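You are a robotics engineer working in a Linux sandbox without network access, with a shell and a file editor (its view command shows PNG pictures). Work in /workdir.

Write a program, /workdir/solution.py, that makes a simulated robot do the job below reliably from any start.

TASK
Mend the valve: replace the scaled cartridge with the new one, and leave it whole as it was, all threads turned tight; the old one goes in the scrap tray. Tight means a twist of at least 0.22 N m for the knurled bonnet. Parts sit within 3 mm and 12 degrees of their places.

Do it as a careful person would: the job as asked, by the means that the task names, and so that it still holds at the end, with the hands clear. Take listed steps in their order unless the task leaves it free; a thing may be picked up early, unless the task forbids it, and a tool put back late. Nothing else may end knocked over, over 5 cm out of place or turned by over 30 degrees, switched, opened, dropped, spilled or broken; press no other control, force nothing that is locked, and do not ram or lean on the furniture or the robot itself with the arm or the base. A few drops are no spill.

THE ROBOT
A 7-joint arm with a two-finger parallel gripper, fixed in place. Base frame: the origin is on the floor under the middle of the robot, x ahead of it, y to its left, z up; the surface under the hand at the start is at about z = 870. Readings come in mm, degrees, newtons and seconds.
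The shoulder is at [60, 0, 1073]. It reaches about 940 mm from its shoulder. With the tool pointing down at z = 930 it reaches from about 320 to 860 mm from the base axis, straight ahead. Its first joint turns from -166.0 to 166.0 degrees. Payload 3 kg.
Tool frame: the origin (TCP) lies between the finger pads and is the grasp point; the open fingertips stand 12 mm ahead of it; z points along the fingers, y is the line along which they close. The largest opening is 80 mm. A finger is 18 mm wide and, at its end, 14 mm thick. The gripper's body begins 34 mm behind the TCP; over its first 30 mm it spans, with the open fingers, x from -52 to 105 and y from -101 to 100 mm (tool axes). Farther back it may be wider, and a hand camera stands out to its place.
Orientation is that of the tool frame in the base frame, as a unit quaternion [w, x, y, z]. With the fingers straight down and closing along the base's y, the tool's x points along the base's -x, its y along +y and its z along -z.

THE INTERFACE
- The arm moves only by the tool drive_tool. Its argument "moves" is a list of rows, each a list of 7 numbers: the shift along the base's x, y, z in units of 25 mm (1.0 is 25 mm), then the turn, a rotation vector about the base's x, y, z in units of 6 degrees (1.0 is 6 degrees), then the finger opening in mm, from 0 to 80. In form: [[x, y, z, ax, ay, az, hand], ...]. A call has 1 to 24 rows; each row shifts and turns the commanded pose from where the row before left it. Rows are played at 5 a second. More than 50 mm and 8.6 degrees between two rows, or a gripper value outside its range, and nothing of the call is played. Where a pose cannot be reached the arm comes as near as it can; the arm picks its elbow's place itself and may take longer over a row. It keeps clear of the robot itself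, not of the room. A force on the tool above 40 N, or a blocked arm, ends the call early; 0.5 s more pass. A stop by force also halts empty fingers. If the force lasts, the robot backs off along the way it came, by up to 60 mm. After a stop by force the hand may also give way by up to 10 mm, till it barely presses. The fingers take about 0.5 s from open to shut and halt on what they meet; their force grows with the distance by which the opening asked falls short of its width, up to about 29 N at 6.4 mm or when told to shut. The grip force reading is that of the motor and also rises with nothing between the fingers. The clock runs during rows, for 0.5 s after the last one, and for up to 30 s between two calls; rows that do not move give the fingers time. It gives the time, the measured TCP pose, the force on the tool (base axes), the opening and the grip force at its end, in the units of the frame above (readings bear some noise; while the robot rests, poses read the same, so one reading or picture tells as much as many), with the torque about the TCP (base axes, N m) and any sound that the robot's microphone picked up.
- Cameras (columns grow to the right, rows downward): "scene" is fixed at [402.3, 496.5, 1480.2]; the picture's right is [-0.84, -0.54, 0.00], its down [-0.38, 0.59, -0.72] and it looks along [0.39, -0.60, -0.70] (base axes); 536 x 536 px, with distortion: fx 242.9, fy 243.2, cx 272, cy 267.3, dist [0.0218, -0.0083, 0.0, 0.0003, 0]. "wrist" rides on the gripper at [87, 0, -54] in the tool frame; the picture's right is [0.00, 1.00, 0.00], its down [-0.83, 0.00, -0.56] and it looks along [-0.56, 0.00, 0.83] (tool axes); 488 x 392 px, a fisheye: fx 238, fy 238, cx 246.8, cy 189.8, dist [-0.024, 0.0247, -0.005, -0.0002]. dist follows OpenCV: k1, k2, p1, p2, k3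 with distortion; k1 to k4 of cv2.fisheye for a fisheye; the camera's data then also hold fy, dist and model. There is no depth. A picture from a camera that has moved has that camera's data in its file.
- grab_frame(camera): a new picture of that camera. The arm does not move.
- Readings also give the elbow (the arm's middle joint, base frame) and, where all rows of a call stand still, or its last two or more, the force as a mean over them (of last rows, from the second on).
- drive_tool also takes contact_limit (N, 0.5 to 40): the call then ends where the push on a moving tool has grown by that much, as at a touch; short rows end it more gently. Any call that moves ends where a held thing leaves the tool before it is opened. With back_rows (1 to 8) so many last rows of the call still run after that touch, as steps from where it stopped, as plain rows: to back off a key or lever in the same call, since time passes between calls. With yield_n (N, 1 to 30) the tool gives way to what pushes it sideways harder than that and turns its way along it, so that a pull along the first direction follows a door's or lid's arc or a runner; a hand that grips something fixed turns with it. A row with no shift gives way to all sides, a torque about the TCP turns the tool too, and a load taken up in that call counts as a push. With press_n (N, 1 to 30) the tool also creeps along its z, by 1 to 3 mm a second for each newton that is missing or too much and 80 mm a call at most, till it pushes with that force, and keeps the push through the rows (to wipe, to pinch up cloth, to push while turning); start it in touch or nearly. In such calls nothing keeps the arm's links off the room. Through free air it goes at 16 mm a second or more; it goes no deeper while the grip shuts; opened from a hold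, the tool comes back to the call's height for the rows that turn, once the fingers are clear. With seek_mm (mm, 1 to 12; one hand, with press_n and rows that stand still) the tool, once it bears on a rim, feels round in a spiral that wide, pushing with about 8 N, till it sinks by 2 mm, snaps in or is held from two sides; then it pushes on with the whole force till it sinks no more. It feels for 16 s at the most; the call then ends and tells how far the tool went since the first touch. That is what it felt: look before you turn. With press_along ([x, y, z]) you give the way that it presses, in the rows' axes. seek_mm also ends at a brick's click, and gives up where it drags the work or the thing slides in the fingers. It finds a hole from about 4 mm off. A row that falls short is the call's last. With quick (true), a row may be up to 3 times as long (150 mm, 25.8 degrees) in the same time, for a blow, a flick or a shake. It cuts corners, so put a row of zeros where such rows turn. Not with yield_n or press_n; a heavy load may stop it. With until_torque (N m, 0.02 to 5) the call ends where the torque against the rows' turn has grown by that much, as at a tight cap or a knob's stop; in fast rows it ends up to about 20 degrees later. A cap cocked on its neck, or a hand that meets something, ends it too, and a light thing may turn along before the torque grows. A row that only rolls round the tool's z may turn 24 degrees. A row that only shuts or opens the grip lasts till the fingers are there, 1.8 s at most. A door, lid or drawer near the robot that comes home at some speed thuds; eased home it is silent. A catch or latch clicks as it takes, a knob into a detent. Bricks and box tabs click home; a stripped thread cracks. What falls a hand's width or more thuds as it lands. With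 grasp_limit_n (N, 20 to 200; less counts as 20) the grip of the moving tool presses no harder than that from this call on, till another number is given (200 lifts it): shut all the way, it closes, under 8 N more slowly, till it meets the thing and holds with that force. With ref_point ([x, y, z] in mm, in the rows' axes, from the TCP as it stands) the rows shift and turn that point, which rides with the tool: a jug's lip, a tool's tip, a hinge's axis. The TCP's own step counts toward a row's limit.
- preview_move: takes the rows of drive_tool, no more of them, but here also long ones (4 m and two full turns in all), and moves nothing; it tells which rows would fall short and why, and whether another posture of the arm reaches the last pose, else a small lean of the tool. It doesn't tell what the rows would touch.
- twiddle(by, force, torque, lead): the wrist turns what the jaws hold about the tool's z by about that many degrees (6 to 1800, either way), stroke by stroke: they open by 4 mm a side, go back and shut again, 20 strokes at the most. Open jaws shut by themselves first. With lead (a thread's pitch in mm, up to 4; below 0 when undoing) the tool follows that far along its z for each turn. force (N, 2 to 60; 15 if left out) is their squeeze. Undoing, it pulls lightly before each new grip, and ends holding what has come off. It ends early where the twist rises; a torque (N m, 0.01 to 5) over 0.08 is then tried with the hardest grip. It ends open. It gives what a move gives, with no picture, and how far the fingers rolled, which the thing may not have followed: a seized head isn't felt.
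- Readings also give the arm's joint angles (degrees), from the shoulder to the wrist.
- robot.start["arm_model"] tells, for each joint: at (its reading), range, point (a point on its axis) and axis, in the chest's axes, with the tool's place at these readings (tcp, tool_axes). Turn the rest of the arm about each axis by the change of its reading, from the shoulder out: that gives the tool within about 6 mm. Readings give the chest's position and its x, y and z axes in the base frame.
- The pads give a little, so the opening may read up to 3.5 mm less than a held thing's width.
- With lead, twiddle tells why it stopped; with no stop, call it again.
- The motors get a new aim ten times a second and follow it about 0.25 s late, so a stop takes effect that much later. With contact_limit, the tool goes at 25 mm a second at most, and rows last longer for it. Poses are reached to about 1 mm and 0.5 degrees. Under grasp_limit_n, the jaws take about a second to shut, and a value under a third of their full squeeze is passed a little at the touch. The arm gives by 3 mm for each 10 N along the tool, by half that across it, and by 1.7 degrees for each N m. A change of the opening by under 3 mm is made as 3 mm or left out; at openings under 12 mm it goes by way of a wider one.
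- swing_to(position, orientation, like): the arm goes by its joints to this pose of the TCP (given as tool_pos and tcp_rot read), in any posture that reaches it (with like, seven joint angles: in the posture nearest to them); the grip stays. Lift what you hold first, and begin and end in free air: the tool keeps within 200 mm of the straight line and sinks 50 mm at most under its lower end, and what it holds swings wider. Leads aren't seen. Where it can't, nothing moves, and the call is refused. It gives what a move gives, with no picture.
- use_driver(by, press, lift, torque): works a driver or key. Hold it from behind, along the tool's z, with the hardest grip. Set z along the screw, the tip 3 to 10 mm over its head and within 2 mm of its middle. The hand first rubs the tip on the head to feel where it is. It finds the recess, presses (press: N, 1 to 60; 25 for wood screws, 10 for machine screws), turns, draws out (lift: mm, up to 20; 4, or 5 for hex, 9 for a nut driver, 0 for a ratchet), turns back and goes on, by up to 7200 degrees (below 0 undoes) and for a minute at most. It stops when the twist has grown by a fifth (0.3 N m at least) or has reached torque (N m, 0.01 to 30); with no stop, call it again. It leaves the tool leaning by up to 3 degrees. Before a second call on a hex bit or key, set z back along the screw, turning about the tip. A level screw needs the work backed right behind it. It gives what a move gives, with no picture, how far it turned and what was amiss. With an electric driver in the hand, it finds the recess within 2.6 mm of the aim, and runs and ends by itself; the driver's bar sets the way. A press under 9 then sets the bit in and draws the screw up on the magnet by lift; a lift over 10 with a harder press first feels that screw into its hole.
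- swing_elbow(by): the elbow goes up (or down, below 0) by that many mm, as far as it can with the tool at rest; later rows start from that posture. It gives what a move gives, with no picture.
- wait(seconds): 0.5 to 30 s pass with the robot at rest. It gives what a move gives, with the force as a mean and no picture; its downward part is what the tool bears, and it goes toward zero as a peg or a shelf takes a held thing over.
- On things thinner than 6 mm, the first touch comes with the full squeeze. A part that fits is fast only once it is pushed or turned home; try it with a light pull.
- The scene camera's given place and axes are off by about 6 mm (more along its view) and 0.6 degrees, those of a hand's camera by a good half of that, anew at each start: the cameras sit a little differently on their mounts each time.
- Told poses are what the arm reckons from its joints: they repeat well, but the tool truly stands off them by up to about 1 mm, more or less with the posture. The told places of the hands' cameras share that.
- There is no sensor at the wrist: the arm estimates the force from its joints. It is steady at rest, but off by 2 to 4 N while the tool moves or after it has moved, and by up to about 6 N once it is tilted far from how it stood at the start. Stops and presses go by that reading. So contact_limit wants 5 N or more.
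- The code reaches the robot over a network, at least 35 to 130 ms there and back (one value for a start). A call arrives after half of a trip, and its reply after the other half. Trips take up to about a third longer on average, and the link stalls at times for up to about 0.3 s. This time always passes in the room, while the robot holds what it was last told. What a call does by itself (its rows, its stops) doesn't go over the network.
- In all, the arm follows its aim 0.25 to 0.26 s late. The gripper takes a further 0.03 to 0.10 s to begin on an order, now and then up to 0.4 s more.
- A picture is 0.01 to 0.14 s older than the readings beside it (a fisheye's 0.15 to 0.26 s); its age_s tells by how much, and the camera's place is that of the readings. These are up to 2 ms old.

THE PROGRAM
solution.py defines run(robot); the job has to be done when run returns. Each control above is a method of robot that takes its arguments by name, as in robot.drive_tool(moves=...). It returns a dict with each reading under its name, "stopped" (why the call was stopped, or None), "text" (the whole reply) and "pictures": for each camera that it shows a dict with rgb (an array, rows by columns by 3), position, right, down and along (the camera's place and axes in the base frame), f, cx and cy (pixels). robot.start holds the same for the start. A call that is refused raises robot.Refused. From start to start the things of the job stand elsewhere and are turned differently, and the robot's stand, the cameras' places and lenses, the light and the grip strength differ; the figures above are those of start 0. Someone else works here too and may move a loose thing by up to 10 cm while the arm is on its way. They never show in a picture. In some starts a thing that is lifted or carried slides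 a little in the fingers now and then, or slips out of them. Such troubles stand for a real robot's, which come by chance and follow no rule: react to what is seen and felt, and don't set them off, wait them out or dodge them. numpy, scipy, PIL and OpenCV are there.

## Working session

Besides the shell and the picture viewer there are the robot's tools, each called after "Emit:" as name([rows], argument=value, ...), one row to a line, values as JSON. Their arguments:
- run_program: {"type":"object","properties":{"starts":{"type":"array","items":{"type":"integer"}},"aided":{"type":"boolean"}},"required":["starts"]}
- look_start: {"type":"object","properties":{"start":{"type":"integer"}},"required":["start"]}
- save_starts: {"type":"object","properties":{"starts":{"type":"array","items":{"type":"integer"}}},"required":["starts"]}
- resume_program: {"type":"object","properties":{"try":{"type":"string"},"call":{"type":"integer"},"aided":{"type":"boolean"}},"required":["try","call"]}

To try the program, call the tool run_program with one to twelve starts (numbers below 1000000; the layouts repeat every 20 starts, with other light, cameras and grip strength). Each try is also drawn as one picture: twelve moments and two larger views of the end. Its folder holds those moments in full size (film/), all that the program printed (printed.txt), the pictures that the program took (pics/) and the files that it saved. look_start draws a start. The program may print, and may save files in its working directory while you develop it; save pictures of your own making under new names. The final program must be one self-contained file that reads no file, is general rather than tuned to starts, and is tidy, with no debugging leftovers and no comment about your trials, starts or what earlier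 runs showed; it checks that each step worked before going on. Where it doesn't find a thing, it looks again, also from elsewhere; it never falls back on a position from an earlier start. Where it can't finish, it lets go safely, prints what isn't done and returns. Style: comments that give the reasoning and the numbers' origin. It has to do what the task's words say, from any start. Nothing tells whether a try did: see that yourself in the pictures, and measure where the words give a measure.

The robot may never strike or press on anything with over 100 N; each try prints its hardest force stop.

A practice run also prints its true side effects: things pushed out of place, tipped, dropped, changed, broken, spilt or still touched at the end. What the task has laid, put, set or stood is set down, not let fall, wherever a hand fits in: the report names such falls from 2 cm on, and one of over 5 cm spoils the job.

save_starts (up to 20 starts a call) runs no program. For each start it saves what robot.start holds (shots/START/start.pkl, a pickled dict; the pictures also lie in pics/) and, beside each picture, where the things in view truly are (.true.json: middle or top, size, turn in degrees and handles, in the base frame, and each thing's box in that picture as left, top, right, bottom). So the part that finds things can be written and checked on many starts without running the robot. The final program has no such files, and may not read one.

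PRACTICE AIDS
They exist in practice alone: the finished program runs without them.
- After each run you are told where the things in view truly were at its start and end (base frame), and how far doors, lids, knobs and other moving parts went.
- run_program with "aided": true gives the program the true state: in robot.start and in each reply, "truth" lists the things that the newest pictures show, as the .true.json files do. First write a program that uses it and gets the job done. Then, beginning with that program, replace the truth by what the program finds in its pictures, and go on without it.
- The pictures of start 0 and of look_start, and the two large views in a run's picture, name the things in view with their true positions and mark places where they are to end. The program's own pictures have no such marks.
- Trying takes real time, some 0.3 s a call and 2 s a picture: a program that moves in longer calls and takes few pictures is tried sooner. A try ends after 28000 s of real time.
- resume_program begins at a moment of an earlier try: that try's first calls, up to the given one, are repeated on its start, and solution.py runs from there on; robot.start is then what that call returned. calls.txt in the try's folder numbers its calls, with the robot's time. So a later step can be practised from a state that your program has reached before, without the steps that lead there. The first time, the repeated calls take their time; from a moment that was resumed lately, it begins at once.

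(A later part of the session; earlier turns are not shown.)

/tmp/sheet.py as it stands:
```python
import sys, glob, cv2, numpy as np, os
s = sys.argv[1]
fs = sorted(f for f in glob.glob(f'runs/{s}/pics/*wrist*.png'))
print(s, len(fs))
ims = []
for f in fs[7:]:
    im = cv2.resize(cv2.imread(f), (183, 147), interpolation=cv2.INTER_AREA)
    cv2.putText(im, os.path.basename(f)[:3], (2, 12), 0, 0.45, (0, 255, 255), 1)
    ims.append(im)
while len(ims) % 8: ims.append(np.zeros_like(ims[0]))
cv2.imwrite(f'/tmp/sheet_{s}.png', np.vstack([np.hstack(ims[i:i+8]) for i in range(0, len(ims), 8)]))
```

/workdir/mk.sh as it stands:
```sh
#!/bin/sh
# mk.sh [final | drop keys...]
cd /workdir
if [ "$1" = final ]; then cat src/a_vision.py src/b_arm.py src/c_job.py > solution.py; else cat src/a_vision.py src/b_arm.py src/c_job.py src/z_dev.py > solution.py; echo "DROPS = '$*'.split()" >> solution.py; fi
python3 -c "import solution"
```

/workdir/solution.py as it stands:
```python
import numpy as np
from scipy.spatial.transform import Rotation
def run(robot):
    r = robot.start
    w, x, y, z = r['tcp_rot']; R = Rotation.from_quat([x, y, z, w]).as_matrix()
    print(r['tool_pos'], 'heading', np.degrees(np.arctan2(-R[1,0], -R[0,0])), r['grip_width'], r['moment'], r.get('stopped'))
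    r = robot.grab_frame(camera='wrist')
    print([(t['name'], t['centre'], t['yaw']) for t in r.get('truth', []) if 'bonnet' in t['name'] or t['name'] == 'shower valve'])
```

```bash
cd /workdir && grep -v "fit " runs/055_start281/log.txt | sed 's/, /,/g; s/ S\[[^ ]* N\[[^ ]*//' | cut -c1-135 | sed -n '/>> put_on_bonnet/,$p' | sed -n '/>> feed/,$p' | awk 'NR<26 || NR>56'
```

```text
>> feed <[605.2,175.5,970.0] yaw -170.2 lean 0.0> 1003.00 3.50
#177 t246.4 7r  [604.4,175.4,1026.0] h46.9 l0.3 F [2.1,0.6,1.6] Mz 0.37 w 50.2 K[605,176,1020]-81/0 V[605,175,920]-90 
#178 t247.2 1r  [604.3,175.3,1026.9] h46.4 l0.3 F [0.5,0.5,0.7] Mz 0.25 w 50.2 K[605,176,1021]-82/0 V[605,175,920]-90 
#179 t252.5 24r conta [604.3,174.7,990.6] h46.5 l0.2 F [0.8,1.9,1.3] Mz 0.33 w 50.2 K[605,175,985]-82/0 V[605,175,920]-90 
#180 t253.9 6r conta [604.4,174.6,986.9] h46.4 l0.1 F [-0.6,-1.0,0.1] Mz 0.29 w 50.2 K[605,175,981]-82/0 V[605,175,920]-90 stopped in r
#181 t255.3 3r conta [604.4,174.6,986.9] h46.4 l0.1 F [0.2,-0.1,-0.1] Mz 0.27 w 50.2 K[605,175,981]-82/0 V[605,175,920]-90 stopped in r
<< feed None 
#182 t256.4 2r  [604.4,174.6,986.9] h46.4 l0.1 F [0.0,0.3,-0.4] Mz 0.28 w 66.1 K[605,175,981]-82/0 V[605,175,920]-90 
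#183 t257.4 2r  [605.0,175.1,986.1] h46.4 l0.1 F [2.0,0.3,0.6] Mz 0.24 w 66.1 K[605,175,981]-82/0 V[605,175,920]-90 
#184 t258.1 1r  [605.0,175.0,986.1] h46.4 l0.1 F [2.0,0.2,0.6] Mz 0.24 w 66.1 K[605,175,981]-82/0 V[605,175,920]-90 
>> screw_down
#185 t259.1 2r  [605.0,175.0,986.1] h46.4 l0.1 F [2.0,0.2,0.6] Mz 0.24 w 66.1 K[605,175,981]-82/0 V[605,175,920]-90 
#186 t261.0 6r  [605.4,175.3,986.0] h168.9 l0.0 F [1.3,1.1,-0.7] Mz 0.22 w 66.1 K[605,175,981]-82/0 V[605,175,920]-90 
#187 t261.8 1r  [605.5,175.3,986.1] h168.7 l0.0 F [1.4,1.0,-0.7] Mz 0.22 w 66.1 K[605,175,981]-82/0 V[605,175,920]-90 
#188 t263.4 2r  [605.5,175.0,986.1] h168.7 l0.0 F [0.0,-0.1,-0.4] Mz 0.14 w 50.9 K[605,176,981]-81/0 V[605,176,920]-90 
#189 t264.2 1r  [605.5,175.0,986.1] h168.7 l0.0 F [-0.4,-0.1,2.1] Mz 0.14 w 50.9 K[605,176,981]-81/0 V[605,176,920]-90 
#190 t267.4 9r until [604.5,175.6,984.8] h-26.7 l0.0 F [-0.7,0.7,2.0] Mz 0.27 w 50.9 K[605,176,980]83/0 V[605,176,920]-90 
#191 t268.9 2r  [604.5,175.6,984.8] h-26.7 l0.1 F [3.7,1.0,0.4] Mz 0.27 w 65.7 K[605,176,980]83/0 V[605,176,920]-90 
#192 t271.3 9r  [605.8,175.5,984.6] h168.8 l0.3 F [-0.3,1.4,0.6] Mz 0.15 w 65.7 K[605,176,980]83/0 V[605,176,920]-90 
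#193 t272.0 1r  [605.9,175.5,984.7] h168.3 l0.3 F [-0.4,1.2,0.0] Mz 0.17 w 65.7 K[605,176,980]83/0 V[605,176,920]-90 
#194 t273.7 2r  [605.9,175.4,984.8] h168.8 l0.3 F [-0.9,1.5,-0.9] Mz 0.18 w 50.9 K[605,176,980]84/0 V[605,176,920]-90 
#195 t274.5 1r  [605.9,175.4,984.8] h168.8 l0.3 F [-1.3,1.4,1.4] Mz 0.19 w 50.9 K[605,176,980]84/0 V[605,176,920]-90 
#196 t276.8 9r until [604.2,175.9,983.7] h-27.2 l0.3 F [-2.0,2.2,0.9] Mz 0.18 w 50.9 K[605,176,979]-112/0 V[605,176,920]-90 
#197 t278.0 2r  [605.4,175.1,984.0] h-27.2 l0.3 F [0.4,0.2,0.4] Mz 0.24 w 65.7 K[605,176,979]-112/0 V[605,176,920]-90 
#198 t280.4 9r  [605.7,175.4,984.1] h168.9 l0.2 F [1.5,-0.1,0.6] Mz 0.2 w 65.7 K[605,176,979]-112/0 V[605,176,920]-90 
#230 t326.3 2r  [604.3,175.2,980.0] h168.6 l0.4 F [1.5,0.2,0.5] Mz 0.06 w 50.5 K[605,175,974]147/0 V[605,175,920]-90 
#231 t327.0 1r  [604.3,175.2,980.0] h168.6 l0.4 F [0.1,-0.3,2.3] Mz 0.06 w 50.5 K[605,175,974]147/0 V[605,175,920]-90 
#232 t329.8 7r until [605.4,174.8,979.3] h11.0 l0.4 F [1.0,0.7,2.4] Mz 0.12 w 50.5 K[605,175,974]-11/0 V[605,175,920]-90 
#233 t330.9 2r  [605.2,175.1,979.2] h11.0 l0.3 F [1.3,1.7,1.3] Mz 0.08 w 65.7 K[605,175,974]-11/0 V[605,175,920]-90 
#234 t332.9 7r  [605.1,174.9,978.9] h169.1 l0.5 F [0.9,1.0,0.7] Mz 0.26 w 65.7 K[605,175,974]-11/0 V[605,175,920]-90 
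#235 t333.7 1r  [605.0,175.0,978.9] h168.6 l0.3 F [1.0,1.0,1.1] Mz 0.28 w 65.7 K[605,175,974]-11/0 V[605,175,920]-90 
#236 t335.3 2r  [605.0,174.6,978.9] h168.5 l0.3 F [3.0,1.5,1.2] Mz 0.29 w 50.9 K[605,175,974]-11/0 V[605,175,920]-90 
>> tighten
#237 t336.1 1r  [605.0,174.6,978.9] h168.5 l0.3 F [-2.2,-0.5,12.4] Mz 0.27 w 50.9 K[605,175,974]-11/0 V[605,175,920]-90 
#238 t336.8 1r  [605.0,174.6,978.9] h166.6 l0.4 F [-2.1,-0.1,13.4] Mz 0.24 w 50.9 K[605,175,973]-13/0 V[605,175,920]-90 
#239 t337.6 1r  [605.0,174.6,978.8] h164.9 l0.4 F [-1.0,0.1,11.0] Mz 0.3 w 50.9 K[605,175,973]-14/0 V[605,175,920]-90 
#240 t338.4 1r  [605.0,174.6,978.8] h162.8 l0.3 F [-2.2,0.7,9.8] Mz 0.35 w 50.9 K[605,175,973]-17/0 V[605,175,920]-90 
#241 t339.1 1r  [605.0,174.6,978.8] h160.9 l0.3 F [-2.9,-0.2,10.8] Mz 0.12 w 50.9 K[605,175,973]-18/0 V[605,175,920]-90 
#242 t339.9 1r  [605.0,174.6,978.8] h158.7 l0.3 F [-5.2,0.9,12.7] Mz 0.17 w 50.9 K[605,175,973]-21/0 V[605,175,920]-90 
#243 t340.6 1r  [605.0,174.6,978.8] h156.9 l0.3 F [-2.3,1.9,9.1] Mz 0.19 w 50.9 K[605,175,973]-22/0 V[605,175,920]-90 
#244 t341.4 1r  [605.0,174.6,978.8] h154.7 l0.3 F [-4.2,-0.4,11.8] Mz 0.23 w 50.9 K[605,175,973]-25/0 V[605,175,920]-90 
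#245 t342.1 1r  [605.0,174.6,978.8] h152.6 l0.3 F [-2.4,0.6,8.6] Mz 0.15 w 50.9 K[605,175,973]-27/0 V[605,175,920]-90 
#246 t342.9 1r  [604.9,174.7,978.5] h150.9 l0.3 F [-5.3,-1.3,13.2] Mz 0.21 w 50.9 K[605,175,973]-28/0 V[605,175,920]-90 
#247 t343.7 1r  [604.9,174.7,978.5] h148.6 l0.3 F [-0.1,1.7,8.8] Mz 0.38 w 50.9 K[605,175,973]-31/0 V[605,175,920]-90 
#248 t344.4 1r  [604.9,174.7,978.5] h146.5 l0.3 F [-2.1,0.5,7.4] Mz 0.33 w 50.9 K[605,175,973]-33/0 V[605,175,920]-90 
#249 t345.2 1r  [604.9,174.6,978.5] h144.7 l0.3 F [-0.3,-0.5,7.8] Mz 0.28 w 50.9 K[605,175,973]-35/0 V[605,175,920]-90 
#250 t346.0 1r  [604.9,174.6,978.5] h142.7 l0.4 F [1.0,-1.0,6.1] Mz 0.17 w 50.9 K[605,175,973]-37/0 V[605,175,920]-90 
#251 t346.7 1r  [604.9,174.6,978.5] h140.8 l0.3 F [-1.5,1.5,7.3] Mz 0.21 w 50.9 K[605,175,973]-38/0 V[605,175,920]-90 
#252 t347.5 1r  [604.9,174.6,978.5] h138.5 l0.4 F [-0.1,-0.7,7.9] Mz 0.24 w 50.9 K[605,175,973]-41/0 V[605,175,920]-90 
#253 t348.2 1r  [604.9,174.6,978.4] h136.9 l0.3 F [-2.0,-0.3,9.6] Mz 0.13 w 50.9 K[605,175,973]-42/0 V[605,175,920]-90 
#254 t349.0 1r  [604.9,174.6,978.4] h134.8 l0.4 F [-5.5,1.3,11.3] Mz 0.25 w 50.9 K[605,175,973]-44/0 V[605,175,920]-90 
#255 t349.8 1r  [604.9,174.6,978.4] h132.5 l0.4 F [-1.7,-1.2,14.9] Mz 0.08 w 50.9 K[605,175,973]-47/0 V[605,175,920]-90 
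#256 t350.6 1r  [604.9,174.6,978.4] h130.5 l0.4 F [-1.7,-0.7,6.9] Mz 0.22 w 50.9 K[605,175,973]-49/0 V[605,175,920]-90 
#257 t351.4 1r  [604.9,174.6,978.4] h128.6 l0.4 F [-2.2,-3.6,13.4] Mz 0.25 w 50.9 K[605,175,973]-51/0 V[605,175,920]-90 
#258 t352.1 1r  [604.9,174.6,978.4] h126.8 l0.3 F [-4.1,0.3,7.7] Mz 0.19 w 50.9 K[605,175,973]-52/0 V[605,175,920]-90 
#259 t352.9 1r  [604.9,174.6,978.4] h124.8 l0.3 F [-1.1,-1.1,11.7] Mz 0.04 w 50.9 K[605,175,973]-54/0 V[605,175,920]-90 
#260 t353.6 1r  [604.9,174.6,978.3] h122.8 l0.3 F [-5.4,-0.6,12.1] Mz 0.29 w 50.9 K[605,175,973]-57/0 V[605,175,920]-90 
#261 t354.4 1r  [604.9,174.6,978.3] h120.6 l0.3 F [-1.3,1.2,8.3] Mz 0.23 w 50.9 K[605,175,973]-59/0 V[605,175,920]-90 
#262 t355.2 1r  [604.9,174.6,978.3] h118.6 l0.3 F [-0.1,-0.5,8.4] Mz 0.19 w 50.9 K[605,175,973]-61/0 V[605,175,920]-90 
#263 t355.9 1r  [604.9,174.6,978.3] h116.9 l0.3 F [1.3,-0.1,8.1] Mz 0.22 w 50.9 K[605,175,973]-62/0 V[605,175,920]-90 
#264 t356.7 1r  [604.9,174.6,978.3] h114.7 l0.3 F [-2.0,-0.7,13.2] Mz 0.34 w 50.9 K[605,175,973]-65/0 V[605,175,920]-90 
#265 t357.4 1r  [604.9,174.6,978.3] h112.8 l0.3 F [-2.5,-0.8,13.3] Mz 0.24 w 50.9 K[605,175,973]-66/0 V[605,175,920]-90 
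#266 t358.2 1r  [604.9,174.6,978.3] h110.9 l0.3 F [-4.2,0.4,12.3] Mz 0.26 w 50.9 K[605,175,973]-68/0 V[605,175,920]-90 
#267 t359.0 1r  [604.9,174.6,978.2] h108.6 l0.3 F [-3.9,0.7,13.3] Mz 0.17 w 50.9 K[605,175,973]-71/0 V[605,175,920]-90 
#268 t359.7 1r  [604.9,174.6,978.2] h106.8 l0.3 F [-4.2,-0.7,14.0] Mz 0.28 w 50.9 K[605,175,973]-72/0 V[605,175,920]-90 
#269 t360.5 1r  [604.9,174.6,978.2] h104.5 l0.3 F [-2.9,-3.4,12.9] Mz 0.27 w 50.9 K[605,175,973]-75/0 V[605,175,920]-90 
#270 t361.2 1r  [604.9,174.6,978.2] h102.8 l0.3 F [-1.4,-1.3,11.7] Mz 0.28 w 50.9 K[605,175,973]-76/0 V[605,175,920]-90 
#271 t362.0 1r  [604.9,174.6,978.2] h100.9 l0.3 F [1.8,0.8,8.8] Mz 0.14 w 50.9 K[605,175,973]-78/0 V[605,175,920]-90 
#272 t362.8 1r  [604.9,174.6,978.2] h98.6 l0.3 F [-0.7,0.7,4.2] Mz 0.15 w 50.9 K[605,175,973]-81/0 V[605,175,920]-90 
#273 t363.5 1r  [604.9,174.6,978.2] h96.9 l0.2 F [1.4,-0.2,5.3] Mz 0.26 w 50.9 K[605,175,973]-82/0 V[605,175,920]-90 
#274 t364.3 1r  [604.9,174.6,978.1] h94.8 l0.2 F [-6.0,0.0,7.0] Mz 0.33 w 50.9 K[605,175,973]-84/0 V[605,175,920]-90 
#275 t365.0 1r  [604.9,174.7,978.1] h93.0 l0.1 F [-0.1,1.9,9.3] Mz 0.48 w 50.9 K[605,175,973]-86/0 V[605,175,920]-90 
#276 t365.8 1r  [605.0,174.7,978.0] h91.5 l0.1 F [2.3,2.3,6.6] Mz 0.3 w 50.9 K[605,175,973]-88/0 V[605,175,920]-90 
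#277 t366.5 1r  [605.2,174.8,978.1] h89.6 l0.2 F [-0.1,2.3,11.8] Mz 0.68 w 50.9 K[605,175,973]-90/0 V[605,175,920]-90 
#278 t367.5 2r  [604.5,175.1,973.7] h88.5 l0.4 F [0.7,1.0,2.1] Mz 0.33 w 66.1 K[605,175,973]-90/0 V[605,175,920]-90 
<< tighten 0.35 
#279 t369.1 5r  [604.7,174.9,1060.0] h88.5 l0.4 F [-0.5,1.4,0.5] Mz 0.03 w 66.1 K[605,175,973]-90/0 V[605,175,920]-90 
#280 t370.2 3r  [604.6,174.8,1060.1] h88.5 l0.2 F [0.2,1.2,-0.5] Mz 0.16 w 66.1 K[605,175,973]-90/0 V[605,175,920]-90 
<< screw_down 0.35 
>> look_at_valve
#281 t371.4 3r  [605.2,215.2,1060.2] h89.8 l0.3 F [0.1,-0.1,-0.6] Mz 0.15 w 66.1 K[605,175,973]-90/0 V[605,175,920]-90 
#282 PIC 36 K[605,175,973]-90/0 V[605,175,920]-90
<< look_at_valve . valve <[605.4,175.3,870.0] yaw 179.5 lean 0.0>
<< height_on_valve bonnet -1.66
<< put_on_bonnet None 
#283 t372.9 4r  [605.3,215.4,1190.9] h89.8 l0.4 F [0.3,1.5,1.3] Mz 0.04 w 66.1 K[605,175,973]-90/0 V[605,175,920]-90 
#284 t376.1 13r  [605.6,215.4,1218.8] h-0.1 l0.3 F [-0.8,1.7,0.1] Mz 0.0 w 66.1 K[605,175,973]-90/0 V[605,175,920]-90 
```

```bash
cd /workdir && ./mk.sh final && cmp solution.py final_v6.py && echo same
```

```text
same
```

Emit:
run_program(starts=[290,291,292,293,294,295,296,297,298,299])

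```text
start 290: the program ran to its end; ended at 389 s after 289 calls; force stops 0; side effects: none; picture: runs/061_start290/film.png
truly, at the start (base frame, mm): new cartridge middle [509.0, 347.0, 900.0], turned -10.0 degrees; knurled bonnet middle [605.0, 225.0, 973.0], turned -90.0 degrees; scaled cartridge middle [604.0, 225.0, 972.0], turned -90.0 degrees; tray top [530.0, 459.0, 874.0], turned -78.0 degrees; flood light head middle [758.0, -94.0, 1023.0], turned to 0.0 degrees (shut 0.0, open 60.0); stone sample middle [521.0, -62.0, 878.0], turned -90.0 degrees; stone sample middle [520.0, 70.0, 878.0], turned -96.0 degrees; flood light switch middle [797.0, -218.0, 915.0], turned to -0.0 degrees (shut 0.0, open 50.0); flood light middle [808.0, -136.0, 955.0], turned -130.0 degrees; hammer middle [720.0, -350.0, 886.0], turned -175.0 degrees; battery pack middle [858.0, -178.0, 924.0], turned -130.0 degrees; shower valve middle [605.0, 225.0, 920.0], turned -90.0 degrees
truly, at the end (base frame, mm): new cartridge middle [603.0, 224.0, 972.0], turned -90.0 degrees; knurled bonnet middle [604.0, 224.0, 973.0], turned -84.0 degrees; scaled cartridge middle [529.0, 458.0, 904.0], turned -90.0 degrees; tray top [530.0, 459.0, 874.0], turned -78.0 degrees; shower valve middle [604.0, 224.0, 920.0], turned -90.0 degrees; canvas drop cloth middle [717.0, 445.0, 891.0], its own corners [[694.0, 453.0, 872.0], [772.0, 321.0, 871.0], [711.0, 395.0, 928.0], [612.0, 581.0, 872.0]], 17% lying open; scrap tray middle [530.0, 459.0, 881.0], turned -78.0 degrees; stone sample middle [520.0, 70.0, 878.0], turned -96.0 degrees; flood light head middle [758.0, -94.0, 1023.0], turned to 0.0 degrees (shut 0.0, open 60.0)
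truly, parts that move: flood light head turns from 0 (shut) to 60 (open) degrees: 0 at the start, 0 to 0 on the way, 0 at the end; flood light switch turns from 0 (shut) to 50 (open) degrees: -0 at the start, -0 to -0 on the way, -0 at the end; island cabinet drawer slides from 0 (shut) to 400 (open) mm: 0 at the start, 0 to 0 on the way, 0 at the end; drawer cabinet drawer slides from 0 (shut) to 400 (open) mm: 0 at the start, 0 to 0 on the way, 0 at the end
Trouble: the bonnet has moved.
The bonnet is tight, at 0.40 N m.
The valve is mended.

start 291: the program ran to its end; ended at 400 s after 289 calls; force stops 0; side effects: none; picture: runs/061_start291/film.png
truly, at the start (base frame, mm): new cartridge middle [418.0, 328.0, 900.0], turned 47.0 degrees; knurled bonnet middle [505.0, 225.0, 973.0], turned -90.0 degrees; scaled cartridge middle [504.0, 225.0, 972.0], turned -90.0 degrees; tray top [421.0, 474.0, 874.0], turned -87.0 degrees; shower valve middle [505.0, 225.0, 920.0], turned -90.0 degrees; scrap tray middle [421.0, 474.0, 881.0], turned -87.0 degrees; stone sample middle [420.0, 69.0, 878.0], turned -96.0 degrees; canvas drop cloth middle [617.0, 445.0, 891.0], its own corners [[595.0, 453.0, 872.0], [673.0, 321.0, 871.0], [611.0, 394.0, 928.0], [512.0, 581.0, 872.0]], 17% lying open
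truly, at the end (base frame, mm): new cartridge middle [503.0, 226.0, 972.0], turned -89.0 degrees; knurled bonnet middle [504.0, 226.0, 973.0], turned -87.0 degrees; scaled cartridge middle [420.0, 474.0, 904.0], turned -90.0 degrees; tray top [421.0, 474.0, 874.0], turned -87.0 degrees; shower valve middle [504.0, 226.0, 920.0], turned -90.0 degrees; canvas drop cloth middle [617.0, 445.0, 891.0], its own corners [[595.0, 453.0, 872.0], [673.0, 321.0, 871.0], [611.0, 394.0, 928.0], [512.0, 581.0, 872.0]], 17% lying open; stone sample middle [420.0, 69.0, 878.0], turned -96.0 degrees; scrap tray middle [421.0, 474.0, 881.0], turned -87.0 degrees; shower valve leaflet middle [812.0, 443.0, 1003.0], turned -89.0 degrees; flood light head middle [658.0, -95.0, 1023.0], turned to 0.0 degrees (shut 0.0, open 60.0)
truly, parts that move: flood light head turns from 0 (shut) to 60 (open) degrees: 0 at the start, 0 to 0 on the way, 0 at the end; island cabinet drawer slides from 0 (shut) to 400 (open) mm: 0 at the start, 0 to 0 on the way, 0 at the end; drawer cabinet drawer slides from 0 (shut) to 400 (open) mm: 0 at the start, 0 to 0 on the way, 0 at the end; flood light switch turns from 0 (shut) to 50 (open) degrees: -0 at the start, -0 to -0 on the way, -0 at the end
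Trouble: the bonnet has moved.
The bonnet is tight, at 0.50 N m.
The valve is mended.

start 292: the program ran to its end; ended at 528 s after 358 calls; force stops 0; side effects: none; picture: runs/061_start292/film.png
truly, at the start (base frame, mm): new cartridge middle [450.0, 257.0, 900.0], turned -66.0 degrees; knurled bonnet middle [605.0, 125.0, 973.0], turned -90.0 degrees; scaled cartridge middle [604.0, 125.0, 972.0], turned -90.0 degrees; tray top [558.0, 311.0, 874.0], turned -93.0 degrees; stone sample middle [521.0, -162.0, 878.0], turned -90.0 degrees; stone sample middle [520.0, -30.0, 878.0], turned -96.0 degrees; flood light head middle [758.0, -194.0, 1023.0], turned to 0.0 degrees (shut 0.0, open 60.0); shower valve middle [605.0, 125.0, 920.0], turned -90.0 degrees
truly, at the end (base frame, mm): new cartridge middle [602.0, 125.0, 972.0], turned -90.0 degrees; knurled bonnet middle [604.0, 125.0, 973.0], turned -92.0 degrees; scaled cartridge middle [557.0, 311.0, 904.0], turned 46.0 degrees; tray top [558.0, 313.0, 874.0], turned -92.0 degrees; shower valve middle [604.0, 125.0, 920.0], turned -91.0 degrees; scrap tray middle [558.0, 313.0, 881.0], turned -92.0 degrees; canvas drop cloth middle [717.0, 345.0, 891.0], its own corners [[694.0, 353.0, 872.0], [772.0, 221.0, 871.0], [711.0, 295.0, 928.0], [612.0, 481.0, 872.0]], 17% lying open; stone sample middle [520.0, -30.0, 878.0], turned -96.0 degrees; flood light head middle [758.0, -194.0, 1023.0], turned to 0.0 degrees (shut 0.0, open 60.0)
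truly, parts that move: flood light head turns from 0 (shut) to 60 (open) degrees: 0 at the start, 0 to 0 on the way, 0 at the end; island cabinet drawer slides from 0 (shut) to 400 (open) mm: 0 at the start, 0 to 0 on the way, 0 at the end; drawer cabinet drawer slides from 0 (shut) to 400 (open) mm: 0 at the start, 0 to 0 on the way, 0 at the end
Trouble: the part slipped out of the fingers.
The bonnet is tight, at 0.70 N m.
The valve is mended.

start 293: the program ran to its end; ended at 508 s after 366 calls; force stops 0; side effects: none; picture: runs/061_start293/film.png
truly, at the start (base frame, mm): new cartridge middle [519.0, 241.0, 900.0], turned -103.0 degrees; knurled bonnet middle [605.0, 125.0, 973.0], turned -90.0 degrees; scaled cartridge middle [604.0, 125.0, 972.0], turned -90.0 degrees; tray top [502.0, 380.0, 874.0], turned -89.0 degrees; flood light head middle [758.0, -194.0, 1023.0], turned to 0.0 degrees (shut 0.0, open 60.0); stone sample middle [521.0, -162.0, 878.0], turned -90.0 degrees; stone sample middle [520.0, -30.0, 878.0], turned -96.0 degrees; hammer middle [720.0, -450.0, 886.0], turned -175.0 degrees
truly, at the end (base frame, mm): new cartridge middle [604.0, 126.0, 972.0], turned -90.0 degrees; knurled bonnet middle [606.0, 127.0, 973.0], turned -88.0 degrees; scaled cartridge middle [502.0, 379.0, 904.0], turned -90.0 degrees; tray top [502.0, 380.0, 874.0], turned -89.0 degrees; shower valve middle [606.0, 127.0, 920.0], turned -90.0 degrees; canvas drop cloth middle [717.0, 345.0, 890.0], its own corners [[694.0, 353.0, 872.0], [772.0, 221.0, 871.0], [714.0, 301.0, 931.0], [612.0, 481.0, 872.0]], 17% lying open; stone sample middle [520.0, -30.0, 878.0], turned -96.0 degrees; scrap tray middle [502.0, 380.0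, 881.0], turned -89.0 degrees; flood light head middle [758.0, -194.0, 1023.0], turned to 0.0 degrees (shut 0.0, open 60.0); shower valve leaflet middle [939.0, 321.0, 1003.0], turned -93.0 degrees
truly, parts that move: flood light head turns from 0 (shut) to 60 (open) degrees: 0 at the start, 0 to 0 on the way, 0 at the end; island cabinet drawer slides from 0 (shut) to 400 (open) mm: 0 at the start, 0 to 0 on the way, 0 at the end; drawer cabinet drawer slides from 0 (shut) to 400 (open) mm: 0 at the start, 0 to 0 on the way, 0 at the end; flood light switch turns from 0 (shut) to 50 (open) degrees: -0 at the start, -0 to -0 on the way, -0 at the end
Trouble: the part slipped out of the fingers.
Trouble: the part slipped out of the fingers.
The bonnet is tight, at 0.56 N m.
The valve is mended.

start 294: the program ran to its end; ended at 390 s after 278 calls; force stops 0; side effects: none; picture: runs/061_start294/film.png
truly, at the start (base frame, mm): new cartridge middle [455.0, 262.0, 900.0], turned -157.0 degrees; knurled bonnet middle [555.0, 175.0, 973.0], turned -90.0 degrees; scaled cartridge middle [554.0, 175.0, 972.0], turned -90.0 degrees; tray top [465.0, 422.0, 874.0], turned -99.0 degrees; flood light head middle [708.0, -145.0, 1023.0], turned to 0.0 degrees (shut 0.0, open 60.0); stone sample middle [470.0, 19.0, 878.0], turned -96.0 degrees; stone sample middle [471.0, -112.0, 878.0], turned -90.0 degrees; shower valve middle [555.0, 175.0, 920.0], turned -90.0 degrees; flood light middle [758.0, -186.0, 955.0], turned -130.0 degrees; flood light switch middle [747.0, -269.0, 915.0], turned to -0.0 degrees (shut 0.0, open 50.0)
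truly, at the end (base frame, mm): new cartridge middle [553.0, 176.0, 972.0], turned -89.0 degrees; knurled bonnet middle [554.0, 176.0, 973.0], turned -89.0 degrees; scaled cartridge middle [463.0, 421.0, 904.0], turned -90.0 degrees; tray top [465.0, 422.0, 874.0], turned -99.0 degrees; shower valve middle [554.0, 176.0, 920.0], turned -90.0 degrees; canvas drop cloth middle [667.0, 395.0, 891.0], its own corners [[645.0, 403.0, 872.0], [723.0, 271.0, 871.0], [661.0, 344.0, 928.0], [562.0, 531.0, 872.0]], 17% lying open; stone sample middle [470.0, 19.0, 878.0], turned -96.0 degrees; scrap tray middle [465.0, 422.0, 881.0], turned -99.0 degrees; flood light head middle [708.0, -145.0, 1023.0], turned to 0.0 degrees (shut 0.0, open 60.0); shower valve leaflet middle [895.0, 351.0, 1003.0], turned -85.0 degrees
truly, parts that move: flood light head turns from 0 (shut) to 60 (open) degrees: 0 at the start, 0 to 0 on the way, 0 at the end; flood light switch turns from 0 (shut) to 50 (open) degrees: -0 at the start, -0 to -0 on the way, -0 at the end; island cabinet drawer slides from 0 (shut) to 400 (open) mm: 0 at the start, 0 to 0 on the way, 0 at the end; drawer cabinet drawer slides from 0 (shut) to 400 (open) mm: 0 at the start, 0 to 0 on the way, 0 at the end
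The bonnet is tight, at 0.56 N m.
The valve is mended.

start 295: the program ran to its end; ended at 348 s after 260 calls; force stops 0; side effects: none; picture: runs/061_start295/film.png
truly, at the start (base frame, mm): new cartridge middle [468.0, 419.0, 900.0], turned -94.0 degrees; knurled bonnet middle [605.0, 275.0, 973.0], turned -90.0 degrees; scaled cartridge middle [603.0, 275.0, 972.0], turned -90.0 degrees; tray top [580.0, 423.0, 874.0], turned -123.0 degrees; stone sample middle [520.0, 120.0, 878.0], turned -96.0 degrees; shower valve middle [605.0, 275.0, 920.0], turned -90.0 degrees; scrap tray middle [580.0, 423.0, 881.0], turned -123.0 degrees
truly, at the end (base frame, mm): new cartridge middle [604.0, 275.0, 972.0], turned -89.0 degrees; knurled bonnet middle [605.0, 275.0, 973.0], turned 82.0 degrees; scaled cartridge middle [579.0, 422.0, 904.0], turned -90.0 degrees; tray top [580.0, 423.0, 874.0], turned -123.0 degrees; shower valve middle [605.0, 275.0, 920.0], turned -90.0 degrees; scrap tray middle [580.0, 423.0, 881.0], turned -123.0 degrees; canvas drop cloth middle [717.0, 495.0, 891.0], its own corners [[694.0, 503.0, 872.0], [772.0, 371.0, 871.0], [711.0, 445.0, 928.0], [612.0, 631.0, 872.0]], 17% lying open; stone sample middle [520.0, 120.0, 878.0], turned -96.0 degrees; flood light head middle [758.0, -44.0, 1023.0], turned to 0.0 degrees (shut 0.0, open 60.0); shower valve leaflet middle [939.0, 444.0, 1003.0], turned -86.0 degrees
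truly, parts that move: flood light head turns from 0 (shut) to 60 (open) degrees: 0 at the start, 0 to 0 on the way, 0 at the end; island cabinet drawer slides from 0 (shut) to 400 (open) mm: 0 at the start, 0 to 0 on the way, 0 at the end; drawer cabinet drawer slides from 0 (shut) to 400 (open) mm: 0 at the start, 0 to 0 on the way, 0 at the end
The bonnet is tight, at 0.42 N m.
The valve is mended.

start 296: the program ran to its end; ended at 381 s after 262 calls; force stops 0; side effects: none; picture: runs/061_start296/film.png
truly, at the start (base frame, mm): new cartridge middle [403.0, 337.0, 900.0], turned -95.0 degrees; knurled bonnet middle [555.0, 175.0, 973.0], turned -90.0 degrees; scaled cartridge middle [554.0, 175.0, 972.0], turned -90.0 degrees; tray top [505.0, 371.0, 874.0], turned -89.0 degrees; scrap tray middle [505.0, 371.0, 881.0], turned -89.0 degrees
truly, at the end (base frame, mm): new cartridge middle [554.0, 175.0, 972.0], turned -91.0 degrees; knurled bonnet middle [556.0, 175.0, 973.0], turned -84.0 degrees; scaled cartridge middle [504.0, 370.0, 904.0], turned -90.0 degrees; tray top [505.0, 371.0, 874.0], turned -89.0 degrees; shower valve middle [556.0, 175.0, 920.0], turned -90.0 degrees; scrap tray middle [505.0, 371.0, 881.0], turned -89.0 degrees; canvas drop cloth middle [667.0, 395.0, 891.0], its own corners [[644.0, 403.0, 872.0], [722.0, 271.0, 871.0], [661.0, 345.0, 928.0], [562.0, 531.0, 872.0]], 17% lying open; stone sample middle [470.0, 20.0, 878.0], turned -96.0 degrees; flood light head middle [708.0, -144.0, 1023.0], turned to 0.0 degrees (shut 0.0, open 60.0)
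truly, parts that move: flood light head turns from 0 (shut) to 60 (open) degrees: 0 at the start, 0 to 0 on the way, 0 at the end; island cabinet drawer slides from 0 (shut) to 400 (open) mm: 0 at the start, 0 to 0 on the way, 0 at the end; drawer cabinet drawer slides from 0 (shut) to 400 (open) mm: 0 at the start, 0 to 0 on the way, 0 at the end
The bonnet is tight, at 0.41 N m.
The valve is mended.

start 297: the program ran to its end; ended at 1042 s after 544 calls; force stops 0; side effects: wj scaled was dropped, not set down; picture: runs/061_start297/film.png
truly, at the start (base frame, mm): new cartridge middle [455.0, 311.0, 900.0], turned -81.0 degrees; knurled bonnet middle [555.0, 225.0, 973.0], turned -90.0 degrees; scaled cartridge middle [554.0, 225.0, 972.0], turned -90.0 degrees; tray top [552.0, 361.0, 874.0], turned -88.0 degrees; shower valve middle [555.0, 225.0, 920.0], turned -90.0 degrees; scrap tray middle [552.0, 361.0, 881.0], turned -88.0 degrees; stone sample middle [470.0, 69.0, 878.0], turned -96.0 degrees
truly, at the end (base frame, mm): new cartridge middle [553.0, 225.0, 972.0], turned -90.0 degrees; knurled bonnet middle [554.0, 226.0, 973.0], turned -89.0 degrees; scaled cartridge middle [544.0, 349.0, 891.0], turned -176.0 degrees; tray top [553.0, 361.0, 874.0], turned -87.0 degrees; shower valve middle [554.0, 226.0, 920.0], turned -90.0 degrees; scrap tray middle [553.0, 361.0, 881.0], turned -87.0 degrees; canvas drop cloth middle [667.0, 445.0, 891.0], its own corners [[645.0, 453.0, 872.0], [723.0, 321.0, 871.0], [661.0, 394.0, 928.0], [562.0, 581.0, 872.0]], 17% lying open; shower valve leaflet middle [865.0, 378.0, 1003.0], turned -91.0 degrees; stone sample middle [470.0, 69.0, 878.0], turned -96.0 degrees
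truly, parts that move: flood light head turns from 0 (shut) to 60 (open) degrees: 0 at the start, 0 to 0 on the way, 0 at the end; island cabinet drawer slides from 0 (shut) to 400 (open) mm: 0 at the start, 0 to 0 on the way, 0 at the end; drawer cabinet drawer slides from 0 (shut) to 400 (open) mm: 0 at the start, 0 to 0 on the way, 0 at the end
Trouble: the part slipped out of the fingers.
Trouble: the part slipped out of the fingers.
Trouble: there is no room for the hand to take the old cartridge.
Trouble: there is no room for the hand to take the old cartridge.
Trouble: there is no room for the hand to take the old cartridge.
Trouble: there is no room for the hand to take the old cartridge.
Trouble: there is no room for the hand to take the old cartridge.
Trouble: there is no room for the hand to take the old cartridge.
Trouble: the new cartridge has moved.
The bonnet is tight, at 0.46 N m.
Trouble: there is no room for the hand to take the old cartridge.
Trouble: there is no room for the hand to take the old cartridge.
Trouble: there is no room for the hand to take the old cartridge.
Trouble: there is no room for the hand to take the old cartridge.
Trouble: there is no room for the hand to take the old cartridge.
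Trouble: there is no room for the hand to take the old cartridge.
Trouble: there is no room for the hand to take the old cartridge.
Trouble: there is no room for the hand to take the old cartridge.
Not done: set the old cartridge down in the tray.

start 298: the program ran to its end; ended at 352 s after 261 calls; force stops 0; side effects: none; picture: runs/061_start298/film.png
truly, at the start (base frame, mm): new cartridge middle [654.0, 309.0, 900.0], turned -55.0 degrees; knurled bonnet middle [655.0, 125.0, 973.0], turned -90.0 degrees; scaled cartridge middle [654.0, 125.0, 972.0], turned -90.0 degrees; tray top [558.0, 405.0, 874.0], turned -85.0 degrees; stone sample middle [570.0, -30.0, 878.0], turned -96.0 degrees; stone sample middle [571.0, -162.0, 878.0], turned -90.0 degrees; shower valve middle [655.0, 125.0, 920.0], turned -90.0 degrees
truly, at the end (base frame, mm): new cartridge middle [654.0, 125.0, 972.0], turned -89.0 degrees; knurled bonnet middle [655.0, 125.0, 973.0], turned -88.0 degrees; scaled cartridge middle [557.0, 405.0, 904.0], turned -90.0 degrees; tray top [558.0, 405.0, 874.0], turned -85.0 degrees; shower valve middle [655.0, 125.0, 920.0], turned -90.0 degrees; canvas drop cloth middle [767.0, 345.0, 891.0], its own corners [[744.0, 353.0, 872.0], [822.0, 221.0, 871.0], [761.0, 295.0, 928.0], [662.0, 481.0, 872.0]], 17% lying open; stone sample middle [570.0, -30.0, 878.0], turned -96.0 degrees; scrap tray middle [558.0, 405.0, 881.0], turned -85.0 degrees; flood light head middle [808.0, -194.0, 1023.0], turned to 0.0 degrees (shut 0.0, open 60.0); shower valve leaflet middle [981.0, 324.0, 1003.0], turned -83.0 degrees
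truly, parts that move: flood light head turns from 0 (shut) to 60 (open) degrees: 0 at the start, 0 to 0 on the way, 0 at the end; island cabinet drawer slides from 0 (shut) to 400 (open) mm: 0 at the start, 0 to 0 on the way, 0 at the end; drawer cabinet drawer slides from 0 (shut) to 400 (open) mm: 0 at the start, 0 to 0 on the way, 0 at the end; flood light switch turns from 0 (shut) to 50 (open) degrees: -0 at the start, -0 to -0 on the way, -0 at the end
The bonnet is tight, at 0.49 N m.
The valve is mended.

start 299: the program ran to its end; ended at 464 s after 311 calls; force stops 0; side effects: none; picture: runs/061_start299/film.png
truly, at the start (base frame, mm): new cartridge middle [567.0, 228.0, 900.0], turned -169.0 degrees; knurled bonnet middle [655.0, 125.0, 973.0], turned -90.0 degrees; scaled cartridge middle [654.0, 125.0, 972.0], turned -90.0 degrees; tray top [574.0, 391.0, 874.0], turned -79.0 degrees
truly, at the end (base frame, mm): new cartridge middle [652.0, 126.0, 972.0], turned -90.0 degrees; knurled bonnet middle [654.0, 125.0, 973.0], turned -92.0 degrees; scaled cartridge middle [573.0, 391.0, 904.0], turned -90.0 degrees; tray top [575.0, 391.0, 874.0], turned -79.0 degrees; shower valve middle [654.0, 125.0, 920.0], turned -90.0 degrees; canvas drop cloth middle [767.0, 345.0, 891.0], its own corners [[744.0, 353.0, 872.0], [822.0, 221.0, 871.0], [761.0, 295.0, 928.0], [662.0, 481.0, 872.0]], 17% lying open; stone sample middle [570.0, -30.0, 878.0], turned -96.0 degrees; scrap tray middle [575.0, 391.0, 881.0], turned -79.0 degrees; flood light head middle [808.0, -194.0, 1023.0], turned to 0.0 degrees (shut 0.0, open 60.0); shower valve leaflet middle [985.0, 306.0, 1003.0], turned -91.0 degrees
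truly, parts that move: flood light head turns from 0 (shut) to 60 (open) degrees: 0 at the start, 0 to 0 on the way, 0 at the end; island cabinet drawer slides from 0 (shut) to 400 (open) mm: 0 at the start, 0 to 0 on the way, 0 at the end; drawer cabinet drawer slides from 0 (shut) to 400 (open) mm: 0 at the start, 0 to 0 on the way, 0 at the end; flood light switch turns from 0 (shut) to 50 (open) degrees: -0 at the start, -0 to -0 on the way, -0 at the end
Trouble: the bonnet has moved.
The bonnet is tight, at 0.45 N m.
The valve is mended.
```

```bash
cd /workdir && python3 /tmp/sheet.py 061_start297; sed -n 83,200p runs/061_start297/calls.txt | awk '{printf "%s:%s:%s ", $1,$2,substr($4,1,1)}'; ls runs/061_start297/pics | grep png | head -50 | tr '\n' ' '; sed -n 1,60p src/b_arm.py
```

```text
061_start297 134
83:133.1:g 84:135.0:d 85:135.2:g 86:138.6:d 87:138.8:g 88:142.0:d 89:142.2:g 90:142.5:p 91:143.8:d 92:145.0:d 93:146.3:d 94:147.2:d 95:149.2:d 96:150.4:d 97:152.1:d 98:153.3:d 99:154.4:d 100:155.6:d 101:157.5:d 102:157.6:g 103:161.0:d 104:161.1:g 105:164.4:d 106:164.5:g 107:164.9:p 108:166.2:d 109:167.4:d 110:168.7:d 111:169.6:d 112:171.4:d 113:172.7:d 114:174.3:d 115:174.6:p 116:176.0:d 117:177.3:d 118:178.3:d 119:179.6:d 120:181.1:d 121:181.2:g 122:184.2:d 123:184.3:g 124:187.6:d 125:187.7:g 126:189.3:d 127:192.6:d 128:192.7:g 129:195.2:d 130:195.4:g 131:197.2:d 132:197.4:g 133:199.9:d 134:201.0:d 135:201.2:g 136:204.5:d 137:204.6:g 138:207.9:d 139:208.1:g 140:211.3:d 141:211.5:g 142:228.5:d 143:229.5:d 144:230.8:d 145:233.7:d 146:234.7:d 147:234.9:g 148:237.2:d 149:237.4:g 150:240.9:d 151:241.0:g 152:246.0:d 153:246.2:g 154:249.4:d 155:249.6:g 156:252.9:d 157:253.0:g 158:256.3:d 159:256.4:g 160:274.8:d 161:275.9:d 162:277.1:d 163:279.6:d 164:280.7:d 165:280.8:g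 166:282.8:d 167:282.9:g 168:286.4:d 169:286.6:g 170:291.5:d 171:291.6:g 172:294.9:d 173:295.1:g 174:298.4:d 175:298.5:g 176:301.8:d 177:301.9:g 178:320.6:d 179:321.7:d 180:322.9:d 181:325.4:d 182:326.5:d 183:326.6:g 184:328.6:d 185:328.8:g 186:332.2:d 187:332.4:g 188:337.2:d 189:337.3:g 190:340.6:d 191:340.8:g 192:344.1:d 193:344.2:g 194:347.5:d 195:347.7:g 196:366.4:d 197:367.4:d 198:368.7:d 199:371.6:d 200:372.6:d 000_scene.png 000_wrist.png 002_wrist.png 004_wrist.png 007_wrist.png 009_wrist.png 011_wrist.png 014_wrist.png 016_wrist.png 019_wrist.png 032_wrist.png 103_wrist.png 105_wrist.png 107_wrist.png 110_wrist.png 124_wrist.png 127_wrist.png 129_wrist.png 146_wrist.png 148_wrist.png 150_wrist.png 154_wrist.png 156_wrist.png 158_wrist.png 162_wrist.png 164_wrist.png 166_wrist.png 169_wrist.png 176_wrist.png 178_wrist.png 181_wrist.png 183_wrist.png 185_wrist.png 187_wrist.png 190_wrist.png 197_wrist.png 199_wrist.png 201_wrist.png 204_wrist.png 206_wrist.png 208_wrist.png 210_wrist.png 217_wrist.png 219_wrist.png 221_wrist.png 223_wrist.png 226_wrist.png 228_wrist.png 230_wrist.png 237_wrist.png 

# --------------------------------------------------------------------- arm

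class Mishap(Exception):
    """A step did not work out and has to be begun again."""


class NoRoom(Mishap):
    """The hand does not fit in, or the arm does not reach, in any of the ways tried."""


DOWN = np.diag([-1.0, 1.0, -1.0])   # the tool's axes, pointing down at heading 0
FINGER_WIDTH = 18.0
SWING = 135.0   # the hand turns this far to either side of its easy heading


def hand(at, heading, tilt=0.0):
    """A tool pose: pointing down, turned about the vertical by `heading`, and
    tilted about the line of the jaws (above 0 lifts the camera's side)."""
    return Pose(at, spin(z=heading) @ DOWN @ spin(y=tilt))


def easy_heading(at):
    """The heading at which the last joint stands in the middle of its range."""
    return bearing(at) + 45


def heading_of(tool):
    """A tool pose's heading, counted the way round that the last joint allows."""
    easy = easy_heading(tool.at)
    return easy + wrap(bearing(tool.axes[:, 1]) - 90 - easy)


def strain(tool):
    return abs(heading_of(tool) - easy_heading(tool.at))


def within_reach(place, height):
    """The point at a height over a place, drawn towards the robot as far as the
    arm needs; it reaches 860 mm near the bench, and less the higher it is."""
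    reach = 850 - 0.33 * (height - BENCH)
    return np.array([*np.multiply(place[:2], min(1, reach / apart(place, (0, 0)))), height])


def between(start, end, step, turn):
    """Tool poses all along a straight way, at most `step` mm and `turn` degrees apart."""
    ends = np.array([[*p.at, heading_of(p), *rotation_vector(hand(p.at, heading_of(p)).axes.T @ p.axes)]
                     for p in (start, end)])
    shift, turned = (np.linalg.norm(change) for change in np.split(ends[1] - ends[0], [3]))
    return [Pose(row[:3], spin(z=row[3]) @ DOWN @ spin(*row[4:]))
            for row in np.linspace(*ends, int(max(shift / step, turned / turn)) + 2)]


def finger_points(opening):
    """The corners of each finger in the tool frame, from the sizes in the task."""
    return np.array([[(x, side * (opening / 2 + out), z) for x in (-FINGER_WIDTH / 2, FINGER_WIDTH / 2)
                      for out, z in ((0, 12), (14, 12), (26, -20), (0, -20))] for side in (-1, 1)])
```

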